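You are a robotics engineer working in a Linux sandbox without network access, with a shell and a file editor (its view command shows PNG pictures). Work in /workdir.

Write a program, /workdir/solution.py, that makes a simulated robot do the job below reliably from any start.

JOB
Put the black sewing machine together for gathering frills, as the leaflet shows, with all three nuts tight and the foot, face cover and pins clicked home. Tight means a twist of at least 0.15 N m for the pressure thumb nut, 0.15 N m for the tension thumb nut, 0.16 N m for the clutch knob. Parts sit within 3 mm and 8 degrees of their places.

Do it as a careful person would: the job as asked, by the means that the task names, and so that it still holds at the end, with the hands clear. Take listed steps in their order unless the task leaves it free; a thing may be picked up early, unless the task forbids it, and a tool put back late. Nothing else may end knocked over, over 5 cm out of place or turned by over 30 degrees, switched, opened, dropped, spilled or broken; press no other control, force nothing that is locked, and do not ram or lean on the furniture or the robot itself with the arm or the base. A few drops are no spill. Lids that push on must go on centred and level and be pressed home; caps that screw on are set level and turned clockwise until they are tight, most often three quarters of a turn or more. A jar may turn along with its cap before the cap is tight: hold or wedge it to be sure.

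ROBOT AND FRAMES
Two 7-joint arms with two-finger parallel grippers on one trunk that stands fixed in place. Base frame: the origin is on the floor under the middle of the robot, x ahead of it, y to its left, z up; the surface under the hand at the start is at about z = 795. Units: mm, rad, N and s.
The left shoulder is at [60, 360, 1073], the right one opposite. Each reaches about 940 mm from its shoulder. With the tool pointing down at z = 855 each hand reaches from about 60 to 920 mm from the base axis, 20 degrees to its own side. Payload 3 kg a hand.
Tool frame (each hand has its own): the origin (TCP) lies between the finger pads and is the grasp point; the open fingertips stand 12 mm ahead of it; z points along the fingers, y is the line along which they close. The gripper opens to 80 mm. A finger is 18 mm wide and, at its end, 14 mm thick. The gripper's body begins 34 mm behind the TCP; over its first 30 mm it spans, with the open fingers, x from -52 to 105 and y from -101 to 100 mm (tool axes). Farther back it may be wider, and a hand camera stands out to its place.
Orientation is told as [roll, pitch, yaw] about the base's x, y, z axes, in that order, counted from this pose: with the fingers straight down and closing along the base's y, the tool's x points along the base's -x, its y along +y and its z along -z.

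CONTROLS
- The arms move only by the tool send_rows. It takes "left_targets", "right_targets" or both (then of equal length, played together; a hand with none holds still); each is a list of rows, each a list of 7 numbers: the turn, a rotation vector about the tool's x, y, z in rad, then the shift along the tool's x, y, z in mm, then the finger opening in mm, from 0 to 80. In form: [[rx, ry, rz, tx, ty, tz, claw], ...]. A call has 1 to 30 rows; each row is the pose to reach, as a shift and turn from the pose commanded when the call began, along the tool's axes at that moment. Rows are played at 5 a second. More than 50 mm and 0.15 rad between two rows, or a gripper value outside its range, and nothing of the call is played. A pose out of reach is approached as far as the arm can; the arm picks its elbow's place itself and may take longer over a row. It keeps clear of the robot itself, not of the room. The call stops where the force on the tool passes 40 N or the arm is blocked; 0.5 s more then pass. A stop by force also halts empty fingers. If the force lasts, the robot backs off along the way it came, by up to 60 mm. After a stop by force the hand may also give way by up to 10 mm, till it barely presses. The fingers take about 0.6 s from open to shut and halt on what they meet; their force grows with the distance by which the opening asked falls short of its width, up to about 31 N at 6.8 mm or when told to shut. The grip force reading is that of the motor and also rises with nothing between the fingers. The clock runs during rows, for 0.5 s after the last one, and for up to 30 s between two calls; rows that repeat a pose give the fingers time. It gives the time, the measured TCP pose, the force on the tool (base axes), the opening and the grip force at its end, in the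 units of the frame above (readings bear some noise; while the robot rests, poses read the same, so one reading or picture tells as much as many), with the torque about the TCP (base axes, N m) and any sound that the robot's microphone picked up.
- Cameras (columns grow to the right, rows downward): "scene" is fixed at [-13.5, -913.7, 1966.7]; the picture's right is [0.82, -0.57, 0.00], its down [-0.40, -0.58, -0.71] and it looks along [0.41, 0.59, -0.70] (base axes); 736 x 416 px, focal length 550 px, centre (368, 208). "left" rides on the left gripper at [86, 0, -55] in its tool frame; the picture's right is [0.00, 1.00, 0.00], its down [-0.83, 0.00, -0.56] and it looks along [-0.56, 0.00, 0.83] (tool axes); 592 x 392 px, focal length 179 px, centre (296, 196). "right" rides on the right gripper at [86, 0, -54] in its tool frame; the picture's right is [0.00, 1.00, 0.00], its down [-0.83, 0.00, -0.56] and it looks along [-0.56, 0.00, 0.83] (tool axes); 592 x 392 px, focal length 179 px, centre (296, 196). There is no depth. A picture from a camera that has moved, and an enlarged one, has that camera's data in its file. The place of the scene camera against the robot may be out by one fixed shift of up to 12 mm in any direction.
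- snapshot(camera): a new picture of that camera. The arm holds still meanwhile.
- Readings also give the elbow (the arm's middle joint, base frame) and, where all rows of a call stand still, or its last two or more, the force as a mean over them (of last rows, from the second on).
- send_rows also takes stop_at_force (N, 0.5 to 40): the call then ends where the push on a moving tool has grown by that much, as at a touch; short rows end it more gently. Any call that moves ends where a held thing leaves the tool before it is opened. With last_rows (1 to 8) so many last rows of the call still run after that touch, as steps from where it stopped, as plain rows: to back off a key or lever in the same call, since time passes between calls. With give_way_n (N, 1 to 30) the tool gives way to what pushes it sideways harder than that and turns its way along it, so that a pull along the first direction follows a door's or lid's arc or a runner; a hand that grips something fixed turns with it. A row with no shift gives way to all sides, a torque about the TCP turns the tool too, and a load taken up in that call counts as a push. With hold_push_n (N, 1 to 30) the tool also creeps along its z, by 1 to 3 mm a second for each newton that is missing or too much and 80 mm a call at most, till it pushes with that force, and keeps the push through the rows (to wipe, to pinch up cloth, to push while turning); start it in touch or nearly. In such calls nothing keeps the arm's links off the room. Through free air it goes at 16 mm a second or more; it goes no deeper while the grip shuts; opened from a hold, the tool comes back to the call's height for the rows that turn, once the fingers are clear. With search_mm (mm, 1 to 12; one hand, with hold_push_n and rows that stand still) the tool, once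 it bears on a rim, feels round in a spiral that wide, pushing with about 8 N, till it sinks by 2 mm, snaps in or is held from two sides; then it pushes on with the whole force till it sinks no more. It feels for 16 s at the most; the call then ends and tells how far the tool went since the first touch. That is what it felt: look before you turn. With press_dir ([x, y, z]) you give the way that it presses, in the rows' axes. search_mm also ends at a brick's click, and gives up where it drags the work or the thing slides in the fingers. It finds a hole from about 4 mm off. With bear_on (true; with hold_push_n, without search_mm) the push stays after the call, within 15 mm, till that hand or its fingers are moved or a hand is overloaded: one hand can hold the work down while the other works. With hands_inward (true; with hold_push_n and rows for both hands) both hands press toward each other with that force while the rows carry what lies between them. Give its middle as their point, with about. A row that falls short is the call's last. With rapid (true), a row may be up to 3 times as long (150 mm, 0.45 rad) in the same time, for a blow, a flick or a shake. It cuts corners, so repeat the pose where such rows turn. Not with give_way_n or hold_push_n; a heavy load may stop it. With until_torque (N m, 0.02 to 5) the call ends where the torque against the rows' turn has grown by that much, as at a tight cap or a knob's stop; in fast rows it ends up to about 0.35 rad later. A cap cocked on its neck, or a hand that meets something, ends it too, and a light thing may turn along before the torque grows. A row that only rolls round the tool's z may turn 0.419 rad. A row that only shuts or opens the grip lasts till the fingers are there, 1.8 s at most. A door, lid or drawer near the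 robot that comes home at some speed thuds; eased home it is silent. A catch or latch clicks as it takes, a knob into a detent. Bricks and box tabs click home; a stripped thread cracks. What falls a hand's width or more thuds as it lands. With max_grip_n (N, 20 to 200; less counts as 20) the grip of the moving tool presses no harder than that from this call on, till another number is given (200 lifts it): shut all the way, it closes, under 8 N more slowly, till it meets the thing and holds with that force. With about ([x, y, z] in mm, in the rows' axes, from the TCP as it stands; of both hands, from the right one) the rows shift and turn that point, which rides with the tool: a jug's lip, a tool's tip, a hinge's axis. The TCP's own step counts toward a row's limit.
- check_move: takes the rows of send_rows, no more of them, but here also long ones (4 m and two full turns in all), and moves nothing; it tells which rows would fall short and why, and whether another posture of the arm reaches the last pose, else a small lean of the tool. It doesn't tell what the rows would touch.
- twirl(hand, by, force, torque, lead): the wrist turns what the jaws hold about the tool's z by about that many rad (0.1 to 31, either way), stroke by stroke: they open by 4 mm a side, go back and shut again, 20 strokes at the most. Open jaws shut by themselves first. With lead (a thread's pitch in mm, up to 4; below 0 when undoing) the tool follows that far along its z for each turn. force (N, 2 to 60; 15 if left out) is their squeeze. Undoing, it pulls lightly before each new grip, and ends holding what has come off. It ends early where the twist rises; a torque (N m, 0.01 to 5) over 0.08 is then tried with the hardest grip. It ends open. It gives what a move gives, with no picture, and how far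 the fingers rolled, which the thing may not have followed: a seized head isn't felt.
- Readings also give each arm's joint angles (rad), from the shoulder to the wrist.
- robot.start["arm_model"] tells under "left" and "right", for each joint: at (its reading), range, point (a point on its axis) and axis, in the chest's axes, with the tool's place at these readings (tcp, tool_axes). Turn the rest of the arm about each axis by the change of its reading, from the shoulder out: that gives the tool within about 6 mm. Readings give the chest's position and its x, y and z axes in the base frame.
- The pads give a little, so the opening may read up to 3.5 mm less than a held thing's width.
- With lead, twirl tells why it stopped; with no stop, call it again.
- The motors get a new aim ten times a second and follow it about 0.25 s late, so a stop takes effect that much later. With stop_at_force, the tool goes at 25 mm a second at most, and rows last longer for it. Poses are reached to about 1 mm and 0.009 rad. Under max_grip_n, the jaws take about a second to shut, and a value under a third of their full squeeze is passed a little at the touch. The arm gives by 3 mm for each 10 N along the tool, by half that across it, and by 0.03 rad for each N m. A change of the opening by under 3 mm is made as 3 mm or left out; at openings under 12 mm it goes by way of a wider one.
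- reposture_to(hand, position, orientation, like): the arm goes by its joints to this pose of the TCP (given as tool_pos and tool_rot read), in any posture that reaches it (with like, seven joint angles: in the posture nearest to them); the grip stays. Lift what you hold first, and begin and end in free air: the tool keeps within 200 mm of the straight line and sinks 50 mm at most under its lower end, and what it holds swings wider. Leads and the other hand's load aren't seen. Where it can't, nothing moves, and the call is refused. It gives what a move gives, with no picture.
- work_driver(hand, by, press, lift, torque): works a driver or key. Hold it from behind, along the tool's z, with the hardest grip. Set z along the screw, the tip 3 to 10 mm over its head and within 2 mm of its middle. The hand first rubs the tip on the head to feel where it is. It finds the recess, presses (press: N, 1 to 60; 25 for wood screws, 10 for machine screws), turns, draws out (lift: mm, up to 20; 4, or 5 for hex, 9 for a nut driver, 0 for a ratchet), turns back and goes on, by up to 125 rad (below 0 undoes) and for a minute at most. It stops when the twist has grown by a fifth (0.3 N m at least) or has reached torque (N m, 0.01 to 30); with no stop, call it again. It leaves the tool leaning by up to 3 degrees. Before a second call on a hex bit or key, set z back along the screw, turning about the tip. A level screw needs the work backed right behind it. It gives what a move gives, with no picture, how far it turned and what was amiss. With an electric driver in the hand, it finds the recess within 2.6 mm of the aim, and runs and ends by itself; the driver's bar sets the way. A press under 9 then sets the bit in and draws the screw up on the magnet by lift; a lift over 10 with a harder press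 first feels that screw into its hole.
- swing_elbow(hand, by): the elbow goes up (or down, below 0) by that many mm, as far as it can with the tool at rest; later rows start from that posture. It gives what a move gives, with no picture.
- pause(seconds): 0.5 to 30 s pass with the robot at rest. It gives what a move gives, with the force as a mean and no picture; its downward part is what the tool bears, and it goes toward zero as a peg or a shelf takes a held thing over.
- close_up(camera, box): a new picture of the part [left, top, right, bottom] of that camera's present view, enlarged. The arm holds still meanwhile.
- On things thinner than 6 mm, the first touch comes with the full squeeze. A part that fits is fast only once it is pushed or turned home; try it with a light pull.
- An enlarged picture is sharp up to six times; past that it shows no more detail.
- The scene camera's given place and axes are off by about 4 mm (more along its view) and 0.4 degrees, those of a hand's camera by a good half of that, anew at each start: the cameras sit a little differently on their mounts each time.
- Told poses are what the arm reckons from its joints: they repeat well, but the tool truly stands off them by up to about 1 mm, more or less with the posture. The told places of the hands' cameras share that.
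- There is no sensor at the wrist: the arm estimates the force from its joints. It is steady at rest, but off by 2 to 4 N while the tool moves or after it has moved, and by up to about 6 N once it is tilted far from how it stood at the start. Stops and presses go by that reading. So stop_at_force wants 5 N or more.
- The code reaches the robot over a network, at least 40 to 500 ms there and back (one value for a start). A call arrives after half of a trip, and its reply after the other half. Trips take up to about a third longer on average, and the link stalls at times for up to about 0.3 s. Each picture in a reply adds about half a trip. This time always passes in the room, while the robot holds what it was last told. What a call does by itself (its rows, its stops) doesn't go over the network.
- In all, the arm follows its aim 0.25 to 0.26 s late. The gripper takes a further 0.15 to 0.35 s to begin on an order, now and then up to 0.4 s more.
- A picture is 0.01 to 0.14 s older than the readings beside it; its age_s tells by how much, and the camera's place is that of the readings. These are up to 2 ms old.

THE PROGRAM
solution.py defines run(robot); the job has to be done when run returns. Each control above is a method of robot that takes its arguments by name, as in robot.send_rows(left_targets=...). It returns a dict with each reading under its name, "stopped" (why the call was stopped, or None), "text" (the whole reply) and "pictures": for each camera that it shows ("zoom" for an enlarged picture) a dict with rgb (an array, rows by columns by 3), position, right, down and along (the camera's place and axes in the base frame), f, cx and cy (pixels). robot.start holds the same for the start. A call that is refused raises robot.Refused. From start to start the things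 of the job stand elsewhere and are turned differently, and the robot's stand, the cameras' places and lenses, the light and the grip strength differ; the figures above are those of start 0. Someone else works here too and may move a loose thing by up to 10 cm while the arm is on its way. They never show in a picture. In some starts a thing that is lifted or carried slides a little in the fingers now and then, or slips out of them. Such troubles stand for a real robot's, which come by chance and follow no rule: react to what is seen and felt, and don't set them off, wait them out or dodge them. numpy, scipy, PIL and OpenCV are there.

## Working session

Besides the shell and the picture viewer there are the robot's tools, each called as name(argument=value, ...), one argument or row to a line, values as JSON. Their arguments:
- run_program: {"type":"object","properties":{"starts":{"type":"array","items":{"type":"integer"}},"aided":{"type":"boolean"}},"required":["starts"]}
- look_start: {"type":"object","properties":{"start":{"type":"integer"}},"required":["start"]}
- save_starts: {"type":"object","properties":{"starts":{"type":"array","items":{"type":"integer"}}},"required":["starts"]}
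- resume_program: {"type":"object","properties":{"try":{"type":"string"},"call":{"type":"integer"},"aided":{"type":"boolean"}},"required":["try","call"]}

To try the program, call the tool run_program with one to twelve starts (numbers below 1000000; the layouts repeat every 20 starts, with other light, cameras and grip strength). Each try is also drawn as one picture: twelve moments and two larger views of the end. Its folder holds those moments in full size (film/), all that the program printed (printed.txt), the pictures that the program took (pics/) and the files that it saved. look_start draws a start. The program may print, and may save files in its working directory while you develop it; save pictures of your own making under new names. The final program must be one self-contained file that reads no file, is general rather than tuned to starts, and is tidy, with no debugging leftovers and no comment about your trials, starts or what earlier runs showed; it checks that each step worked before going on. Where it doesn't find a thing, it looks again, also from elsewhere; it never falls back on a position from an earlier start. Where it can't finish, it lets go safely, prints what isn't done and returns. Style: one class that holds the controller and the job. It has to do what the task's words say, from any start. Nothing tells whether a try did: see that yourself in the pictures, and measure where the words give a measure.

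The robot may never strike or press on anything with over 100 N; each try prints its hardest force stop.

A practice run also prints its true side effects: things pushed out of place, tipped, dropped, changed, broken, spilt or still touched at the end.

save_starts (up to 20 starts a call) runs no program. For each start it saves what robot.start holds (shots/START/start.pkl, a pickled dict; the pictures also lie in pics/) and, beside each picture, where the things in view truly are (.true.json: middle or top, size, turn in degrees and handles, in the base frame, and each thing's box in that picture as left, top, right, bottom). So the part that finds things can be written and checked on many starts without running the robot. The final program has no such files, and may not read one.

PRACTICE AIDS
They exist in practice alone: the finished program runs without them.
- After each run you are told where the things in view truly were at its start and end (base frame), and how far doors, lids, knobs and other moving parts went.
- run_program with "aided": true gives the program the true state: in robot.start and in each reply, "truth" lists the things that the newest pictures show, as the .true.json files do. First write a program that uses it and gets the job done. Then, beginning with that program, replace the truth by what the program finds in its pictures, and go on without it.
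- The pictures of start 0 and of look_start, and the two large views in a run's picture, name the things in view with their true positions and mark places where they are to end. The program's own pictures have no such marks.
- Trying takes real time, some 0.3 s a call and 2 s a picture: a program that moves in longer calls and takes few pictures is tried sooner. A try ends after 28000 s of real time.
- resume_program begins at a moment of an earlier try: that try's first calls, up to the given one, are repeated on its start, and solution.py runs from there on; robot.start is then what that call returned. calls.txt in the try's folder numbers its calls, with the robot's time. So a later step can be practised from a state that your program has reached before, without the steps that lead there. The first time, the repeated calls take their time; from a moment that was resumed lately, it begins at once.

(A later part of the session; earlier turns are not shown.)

View /workdir/v/b.png

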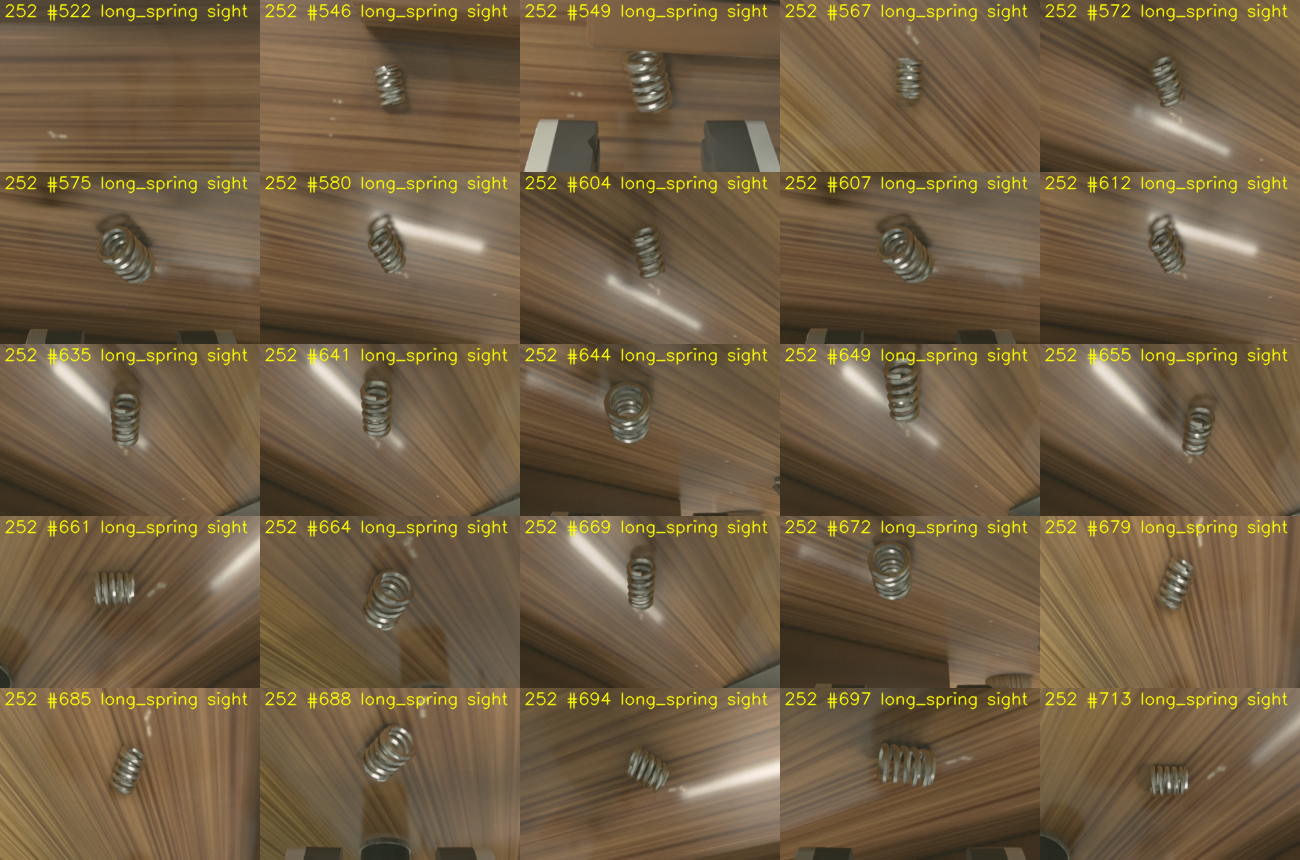

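View /workdir/v/a.png

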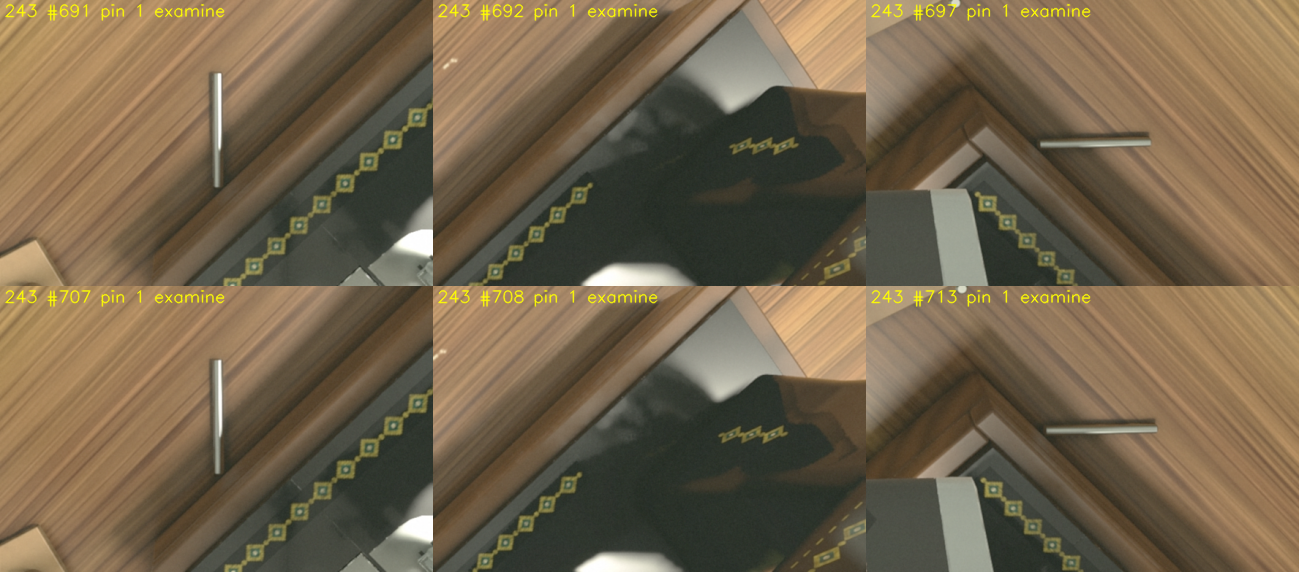

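```bash
cd /workdir && wc -l src/*.py && cat src/a_head.py src/b_const.py src/b_kinds.py src/b_steps.py
```

```text
   163 src/a_head.py
    39 src/b_const.py
    72 src/b_kinds.py
    41 src/b_steps.py
   452 src/c_motion.py
   183 src/d_eyes.py
   239 src/e_parts.py
   230 src/f_plan.py
   330 src/g_hands.py
   106 src/h_job.py
  1855 total
"""Sets up the black sewing machine for gathering frills, in the order of the leaflet.

Units are mm, rad and N. A pose is a 4 x 4 matrix. The machine's frame has its origin in the
middle of the bed's top, x to the back, y toward the needle end and z up.
"""
from contextlib import contextmanager

import cv2
import numpy as np
from scipy import ndimage
from scipy.optimize import least_squares, linear_sum_assignment
from scipy.spatial.transform import Rotation

X, Y, Z = np.eye(3)
HANDS = ("left", "right")
DOWN = np.diag([-1.0, 1.0, -1.0, 1.0])


def other(hand):
    return HANDS[hand == "left"]


def cheapest(option):
    return option[0]


def ranked(options):
    """The options that are possible, the cheapest first."""
    return sorted((option for option in options if np.isfinite(option[0])), key=cheapest)


def unit(v):
    v = np.asarray(v, float)
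    return v / np.linalg.norm(v, axis=-1, keepdims=True)


def shift(x=0.0, y=0.0, z=0.0):
    pose = np.eye(4)
    pose[:3, 3] = x, y, z
    return pose


def turn(axis, degrees):
    return twist([*(unit(axis) * np.radians(degrees)), 0, 0, 0])


def twist(six):
    """The pose with this rotation vector and shift."""
    pose = shift(*six[3:6])
    pose[:3, :3] = Rotation.from_rotvec(np.array(six[:3], float)).as_matrix()
    return pose


def untwist(pose):
    return np.r_[Rotation.from_matrix(pose[:3, :3]).as_rotvec(), pose[:3, 3]]


def roll_pitch_yaw(pose):
    yaw = np.arctan2(pose[1, 0], pose[0, 0])
    rest = turn(Z, -np.degrees(yaw)) @ pose
    return [float(np.arctan2(-rest[1, 2], rest[1, 1])), float(np.arctan2(-rest[2, 0], rest[0, 0])), float(yaw)]


def inv(pose):
    return np.linalg.inv(pose)


def apply(pose, points):
    return np.asarray(points, float) @ pose[:3, :3].T + pose[:3, 3]


def spread(poses, points):
    """The points (point, 3) as each of the poses carries them (pose, point, 3)."""
    poses = np.reshape(poses, (-1, 4, 4))
    return points @ poses[:, :3, :3].mT + poses[:, None, :3, 3]


def box(x, y, z, frame=np.eye(4)):
    """An obstacle with these spans in the given frame, as its pose and half sizes."""
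    spans = np.array([x, y, z], float)
    return frame @ shift(*spans.mean(1)), np.ptp(spans, axis=1) / 2


def camera_pose(picture):
    pose = shift(*picture["position"])
    pose[:3, :3] = Rotation.from_matrix(np.c_[picture["right"], picture["down"], picture["along"]]).as_matrix()
    return pose


def project(view, points):
    local = apply(inv(view["pose"]), points)
    return view["centre"] + view["f"] * local[..., :2] / np.maximum(local[..., 2:], 1)


def sample(view, points, image=None):
    """What the view shows at these points (rows, columns, 3); not a number outside its picture."""
    pixels = project(view, points).astype(np.float32)
    return cv2.remap(view["rgb"] if image is None else image, pixels, None, cv2.INTER_LINEAR,
                     borderValue=(np.nan,) * 3)


def rays(view):
    """For each pixel of the view, a point on its line of sight, about as far off as the table."""
    pixels = np.dstack(np.meshgrid(*map(np.arange, view["rgb"].shape[1::-1])))
    return apply(view["pose"], 400 * np.dstack([(pixels - view["centre"]) / view["f"], np.ones(pixels.shape[:2])]))


def plane(frame, half, step):
    """A grid of points (x, y, 3) on the frame's xy plane, so far to either side of its origin."""
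    x, y = np.meshgrid(*(np.arange(-round(h / step), round(h / step) + 1) * step for h in half), indexing="ij")
    return apply(frame, np.dstack([x, y, 0 * x]))


def vivid(rgb):
    """Colours on a scale that lifts the shadows and counts hue more than brightness."""
    root = np.sqrt(rgb)
    return 2 * root - root.mean(-1, keepdims=True)


def change(view, before):
    """From 0 to 1, how much each pixel has changed since an earlier view from the same place."""
    then = np.nan_to_num(sample(before, rays(view)))
    gain = np.median((view["rgb"] + 1) / (then + 1), axis=(0, 1))
    now, then = (vivid(cv2.GaussianBlur(np.minimum(rgb, 255 * np.minimum(gain, 1)), (0, 0), 0.8))
                 for rgb in (view["rgb"], gain * then))
    beyond = np.maximum(now - cv2.dilate(then, None), cv2.erode(then, None) - now).max(2)
    return np.clip(beyond / 0.7 - 0.45, 0, 1)


def yellowness(rgb):
    return rgb[..., :2].min(-1) - rgb[..., 2]


def rim(radius, z, count=None):
    """Points on a level circle, each with the direction across it."""
    angle = np.linspace(0, 2 * np.pi, count or int(np.clip(3 * radius, 10, 40)), endpoint=False)
    across = np.c_[np.cos(angle), np.sin(angle), 0 * angle]
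    return np.c_[radius * across + z * Z, across]


def outline(corners, z, spacing):
    """Points on a level chain of edges, each with the direction across it."""
    corners, points = np.c_[corners, np.full(len(corners), z)], []
    for a, b in zip(corners, corners[1:]):
        count = max(2, round(np.linalg.norm(b - a) / spacing))
        points += [[*(a + (b - a) * (k + 0.5) / count), *np.cross(unit(b - a), Z)] for k in range(count)]
    return np.array(points)


def oblong(x, y, z, spacing):
    return outline([(-x, -y), (x, -y), (x, y), (-x, y), (-x, -y)], z, spacing)


def grasp(tip, lean=0):
    """The tool's pose in a part's frame, with the fingertips so high and the hand leaning to -x."""
    return shift(0, 0, tip) @ turn(Y, -lean) @ DOWN @ shift(0, 0, -12)


def leaning(yaw, lean, side, tip):
    """Many such poses, which are also turned and lean sideways."""
    poses = np.array([shift(z=z) for z in tip])
    poses[:, :3, :3] = Rotation.from_euler("ZXY", np.c_[yaw, side, -lean], degrees=True).as_matrix()
    return poses @ grasp(0)


# The hand as balls (x, y, z, radius) in the tool's frame; FINGER's y counts from the pad's face.
HAND = np.array([(0, y, z, 19) for y in np.linspace(-83, 83, 9) for z in (-52, -70, -86)]
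                + [(-40, y, z, 14) for y in (-7, 7) for z in (-54, -70)]
                + [(x, y, z, 15) for x, z in ((93.4, -63.9), (86.6, -68.1)) for y in (-14, 0, 14)]
                + [(55, 0, -85, 13), (0, -92, -105, 17),
                   (0, -65, -120, 13), (0, 70, -130, 25), (0, 0, -135, 46), (0, 0, -170, 46)], float)
FINGER = np.array([(x, 7.3, z, 7.3) for x in (-3, 3) for z in (4.7, -2)]
                  + [(0, 14, -14, 9), (0, 18, -27, 10)], float)

# Obstacles in the machine's frame, as spans of x, y and z.
TABLE, TABLE_FRONT, TABLE_LEFT = -60.3, -262, 640
MACHINE = [((-102, 102), (-193, 193), (TABLE, -5)), ((-90, 90), (-181, 181), (-5, 0)),
           ((-23, 23), (50, 98), (68, 197)), ((-10, 15), (70, 84), (10, 70)),
           ((-31, -23), (58, 86), (104, 132)), ((-65, -23), (68, 77), (113, 122)),
           ((-13, 13), (61, 87), (190, 204)), ((-5, 5), (69, 79), (190, 238)),
           ((-33, 33), (-165, 60), (122, 183)), ((-16, 16), (-100, 0), (183, 196)),
           ((-40, 40), (-180, -85), (0, 130)), ((-57, -30), (-140, -115), (60, 140)),
           ((-17, 17), (-186, -160), (130, 164)), ((-8, 8), (-233, -160), (139, 155))]
ROOM = [((TABLE_FRONT, 470), (-2000, 662), (-200, TABLE)), ((462, 700), (-2000, 2000), (-800, 2000)),
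        ((-2000, 700), (660, 900), (-800, 2000)), ((335, 440), (410, 585), (TABLE, 170)),
        ((180, 470), (-2000, -780), (TABLE, 130))]
# The robot's own platform, mast and head, in the base frame.
STAND = [((-210, 180), (-470, 470), (600, 740)), ((-195, -120), (-38, 38), (740, 1600)),
         ((-215, -15), (-90, 90), (1430, 1650))]

# The gilt diamonds along the bed's front and back edges.
BED_HEIGHT = 800.0
DIAMONDS = np.array([(x, 161.0 - 16.13 * k, 0.0) for x in (-71.5, 71.5) for k in range(15)])

PARK = np.array([0, -0.9, 0, 2.2, 0, 1.8, 0])
USUAL = np.array([0, 0, 0, 2.1, 0, 1.0, -0.8])
# Where each camera stands for the survey of the table, in the machine's frame; then spare places.
SURVEY = [("right", -140, -160), ("right", -60, -450), ("right", 170, -200), ("left", -140, 90), ("left", -110, 400),
          ("left", 170, 390), ("left", 190, 90)]
SECOND_SURVEY = [("left", -210, 260), ("left", 30, 520), ("left", 290, 250), ("left", 270, -40), ("right", -210, -40),
                 ("right", -200, -340), ("right", 30, -290), ("right", -170, -560), ("right", 30, -580)]
LEAFLET_SLOPE = turn(Y, 29)

# The kinds of parts, each in a frame under its middle (the foot's is under its shank, toes to -x).
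# size: half length, half width, height. edges: what shows from above, the plainest first.
# face: where its colour shows. period: the turn after which it looks the same, 0 if it is round.
KINDS = dict(
    case=dict(tip=2, size=(15.3, 15.3, 11), edges=[rim(14.9, 11), rim(11.4, 11)], face=rim(13.2, 11), colour="black"),
    bobbin=dict(tip=2, size=(10, 10, 11.5), edges=[rim(9.9, 11.3), rim(3.2, 11.3)], face=rim(6.5, 11.3), colour="steel"),
    plate=dict(tip=5.5, size=(33.5, 31.5, 14), edges=[oblong(33, 31, 3.5, 7), oblong(15, 3.4, 14, 7)],
               face=oblong(26, 24, 3.5, 10), colour="steel", period=180),
    foot=dict(tip=16, size=(24, 9, 32), face=np.vstack([oblong(2.5, 4.5, 32, 4), oblong(0.5, 6, 3, 4) - np.r_[12 * X, 0, 0, 0]]),
              edges=[outline([(-6, 8.7), (-23.6, 8.7), (-23.6, 3.2), (-15.8, 3.2), (-15.8, -3.2), (-23.6, -3.2),
                              (-23.6, -8.7), (-6, -8.7)], 3, 2.5), oblong(5.2, 7.1, 32, 2.5)],
              colour="steel", period=360),
    cover=dict(tip=8, size=(61, 22, 23), face=oblong(53, 16, 5.5, 12), colour="steel", period=180,
               edges=[oblong(60.8, 22, 5.5, 9), *(rim(3.2, 5.5, 6) + np.r_[x * X, 0, 0, 0] for x in (-45, 45))]),
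    disc=dict(tip=0.5, size=(13, 13, 4), edges=[rim(13.2, 3), rim(4, 4)], face=rim(8.5, 4), colour="steel", tray=True),
    short_spring=dict(tip=2, size=(8, 8, 12), edges=[rim(8.2, 11), rim(6.1, 11)], face=rim(7.2, 11.5), colour="brass"),
    tension_nut=dict(tip=2, size=(13, 13, 13), edges=[rim(12.7, 13), rim(4.3, 13)], face=rim(8.5, 13), colour="brass"),
    long_spring=dict(tip=5, size=(6.7, 6.7, 19), edges=[rim(6.8, 18.3), rim(5.2, 18.3)], face=rim(6, 18.7), colour="steel"),
    pressure_nut=dict(tip=3, size=(12, 12, 16), edges=[rim(11.8, 16), rim(4.2, 16)], face=rim(8, 16), colour="steel"),
    wheel=dict(tip=18.5, size=(65, 65, 27), edges=[rim(55.6, 23.4), rim(61.6, 23.4), rim(17, 27, 14), rim(8.5, 26.3, 14)],
               face=rim(58.6, 23.4), colour="steel"),
    washer=dict(tip=0.5, size=(15.5, 15.5, 4), edges=[rim(15.3, 4), rim(4.9, 4)], face=rim(10, 4), colour="brass", tray=True),
    knob=dict(tip=2, size=(22.3, 22.3, 17), edges=[rim(20.5, 14.2)], face=np.vstack([rim(17, 14), rim(2, 17)]), colour="steel"),
    pin=dict(tip=46, size=(3, 3, 60), edges=[rim(2.6, 60)], face=rim(1, 60), colour="steel", tray=True),
    felt=dict(tip=0.5, size=(14.3, 14.3, 4), edges=[rim(14.3, 4), rim(3.8, 4)], face=rim(9, 4), colour="red", tray=True),
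    reel=dict(tip=24, size=(16, 16, 42), edges=[rim(16, 42), rim(3.9, 41)], face=rim(11, 42), colour="steel"))
TRAY_HEIGHT, TRAY_FLOOR = 16.2, 10
LOOSE = [kind for kind in KINDS if kind != "pin"]
NAMES = {kind + number: kind for kind in KINDS
         for number in ((" 1", " 2") if kind in ("disc", "pin", "felt", "reel") else ("",))}


def rolled(kind):
    """A round part on its side, with its axis along x. It is known by its patch of colour and the bare ground around."""
    r, _, height = KINDS[kind]["size"]
    x, spacing, margin = height / 2, min(3, r), 2.5 + r / 5
    face = np.vstack([oblong(x - 1, r - 1.5, r, spacing)] + [oblong(x / 2, r / 2, r, 2 * spacing)] * (r > 4))
    around = np.vstack([oblong(x + margin, r + margin, r, spacing)] + [rim(x + 1.5, r, 2)] * 2 * (r < 4))
    return dict(of=kind, tip=r - 3, size=(x, r, 2 * r), face=face, around=around,
                period=180, upright=shift(-x) @ turn(Y, 90 if kind == "pin" else 72) @ shift(-r))


def fallen_foot(side):
    """The foot on one of its sides, or with 0 on its back, with its shank along x."""
    half, top = (5.2, 15) if side else (7.1, 12)
    shank = outline([(-16, -half), (12, -half), (12, half), (-16, half)], top, 2.5)
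    sole = outline([(-20, 7 * side), (-20, -19 * side)], 16.9, 2.5) if side else outline([(-20, -8.7), (-20, 8.7)], 26, 2.5)
    toes = outline([(-17, -7 * side), (-17, -19 * side)], 16.9, 2.5) if side else outline([(-17, -8.7), (-17, 8.7)], 12, 2.5)
    return dict(of="foot", tip=4, size=(20, 24, 17.5) if side else (20, 9, 32), edges=[shank, sole, toes], period=360,
                face=oblong(9, 2, top, 4), colour="steel",
                upright=shift(-20) @ turn(Y, 76) @ shift(-8.5) @ turn(Z, 90 * side))


# Toppled parts. of: their kind. upright: the frame that must be set level for them to drop back on their base.
KINDS.update({"lying " + kind: rolled(kind) for kind in
              ("bobbin", "short_spring", "tension_nut", "long_spring", "pressure_nut", "pin", "reel")})
KINDS.update({f"lying foot {side}": fallen_foot(side) for side in (-1, 0, 1)})


def placed(kind, pose):
    """An entry of the map."""
    return dict(kind=kind, pose=pose, score=1)


def upright(part):
    return KINDS[part["kind"]].get("upright", np.eye(4))


def toppled(name):
    """The kinds that a part can be once it has fallen over."""
    return [kind for kind, model in KINDS.items() if model.get("of") == NAMES[name]]

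# The leaflet's steps. seat: the part's pose in the machine, which it enters along its own -z.
# rolls: how it may be turned there. grasps, width: how it is held. meets: how far before its seat
# it comes to the hole or stud. ends: how far before its seat it is let go, pressed or screwed.
# play: by how much it may stop short of that. plainness: how well it shows once it is seated.
FRONT, LEFT, RIGHT = turn(Y, -90), turn(X, -90) @ turn(Z, 90), turn(X, 90) @ turn(Z, 90)
ALL_ROUND = range(0, 360, 30)
TENSION_STUD, PRESSURE_STUD, SHAFT = shift(0, 72.3, 117.7) @ FRONT, shift(0, 74, 0), shift(0, 0, 147.2) @ RIGHT
SOCKETS = shift(0, -17, 0), shift(0, -83.5, 0)
STEPS = {
    "case": dict(seat=shift(0, 138, -19.8), rolls=(-135,), grasps=[grasp(7, 20)], width=30, meets=7, play=4.5),
    "bobbin": dict(seat=shift(0, 138, -18.3), rolls=(-100, -90), grasps=[grasp(8, 15)], width=19, meets=9.5, play=6),
    "plate": dict(seat=shift(0, 137.8, -4.3), rolls=(-90,), grasps=[grasp(7.5, 15)], width=7, meets=4.3, play=1.3,
                  plainness=0.6),
    "foot": dict(seat=shift(1.2, 78.3, 2.8), rolls=(0,), width=13.5, meets=10, ends=5, play=1.5, click=True,
                 grasps=[shift(-12, 0, 22) @ turn(Y, -lean) @ DOWN for lean in (60, 58)]),
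    "cover": dict(seat=shift(0, 93, 133) @ LEFT, rolls=(0, 180), width=17.5, meets=8, play=6, click=True,
                  grasps=[turn(Z, angle) @ grasp(8) for angle in range(0, 180, 30)]),
    "disc 1": dict(seat=TENSION_STUD @ shift(z=30.5), grasps=[grasp(-0.5)], width=25.5, meets=34),
    "disc 2": dict(seat=TENSION_STUD @ shift(z=34.5), grasps=[grasp(-0.5)], width=25.5, meets=30),
    "short_spring": dict(seat=TENSION_STUD @ shift(z=38.5), grasps=[grasp(2)], width=15.5, meets=26),
    "tension_nut": dict(seat=TENSION_STUD @ shift(z=50.5), grasps=[grasp(3)], width=25.7, meets=14, ends=6.5,
                        play=4, screw=True),
    "long_spring": dict(seat=PRESSURE_STUD @ shift(z=203), grasps=[grasp(6)], width=13, meets=34),
    "pressure_nut": dict(seat=PRESSURE_STUD @ shift(z=222), grasps=[grasp(4)], width=23.5, meets=15, ends=7,
                         play=4, screw=True),
    "wheel": dict(seat=SHAFT @ shift(z=185), grasps=[grasp(18.5)], width=33, meets=28),
    "washer": dict(seat=SHAFT @ shift(z=213), grasps=[grasp(0.5)], width=30.5, meets=19),
    "knob": dict(seat=SHAFT @ shift(z=217), grasps=[grasp(3)], width=41.5, meets=15, ends=8.4, play=3.5, screw=True),
    "pin 1": dict(seat=SOCKETS[0] @ shift(z=183), grasps=[grasp(46)], width=5.2, meets=12, play=9, click=True),
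    "pin 2": dict(seat=SOCKETS[1] @ shift(z=183), grasps=[grasp(46)], width=5.2, meets=12, play=9, click=True),
    "felt 1": dict(seat=SOCKETS[0] @ shift(z=195), grasps=[grasp(-0.5)], width=28, meets=48, ends=13, drop=True),
    "felt 2": dict(seat=SOCKETS[1] @ shift(z=195), grasps=[grasp(-0.5)], width=28, meets=48, ends=13, drop=True),
    "reel 1": dict(seat=SOCKETS[0] @ shift(z=199), grasps=[grasp(24)], width=30.5, meets=44),
    "reel 2": dict(seat=SOCKETS[1] @ shift(z=199), grasps=[grasp(24)], width=30.5, meets=44)}
HOVER = 80
# Where the foot can be stood on the bed to be taken anew from the front.
BED_SPOTS = [shift(-76, y, 0) @ turn(Z, yaw) for y, yaw in ((172, -10), (160, -25), (165, 10), (140, 0), (120, 0), (40, 0),
                                                           (20, -15), (0, 15), (-20, -15), (-35, 0))]
# Where no part is put down: before the needle and under the hand wheel.
WORKING_ROOM = [((-200, -100), (50, 105), (TABLE, 0)), ((-70, 70), (-240, -190), (TABLE, 0))]
```

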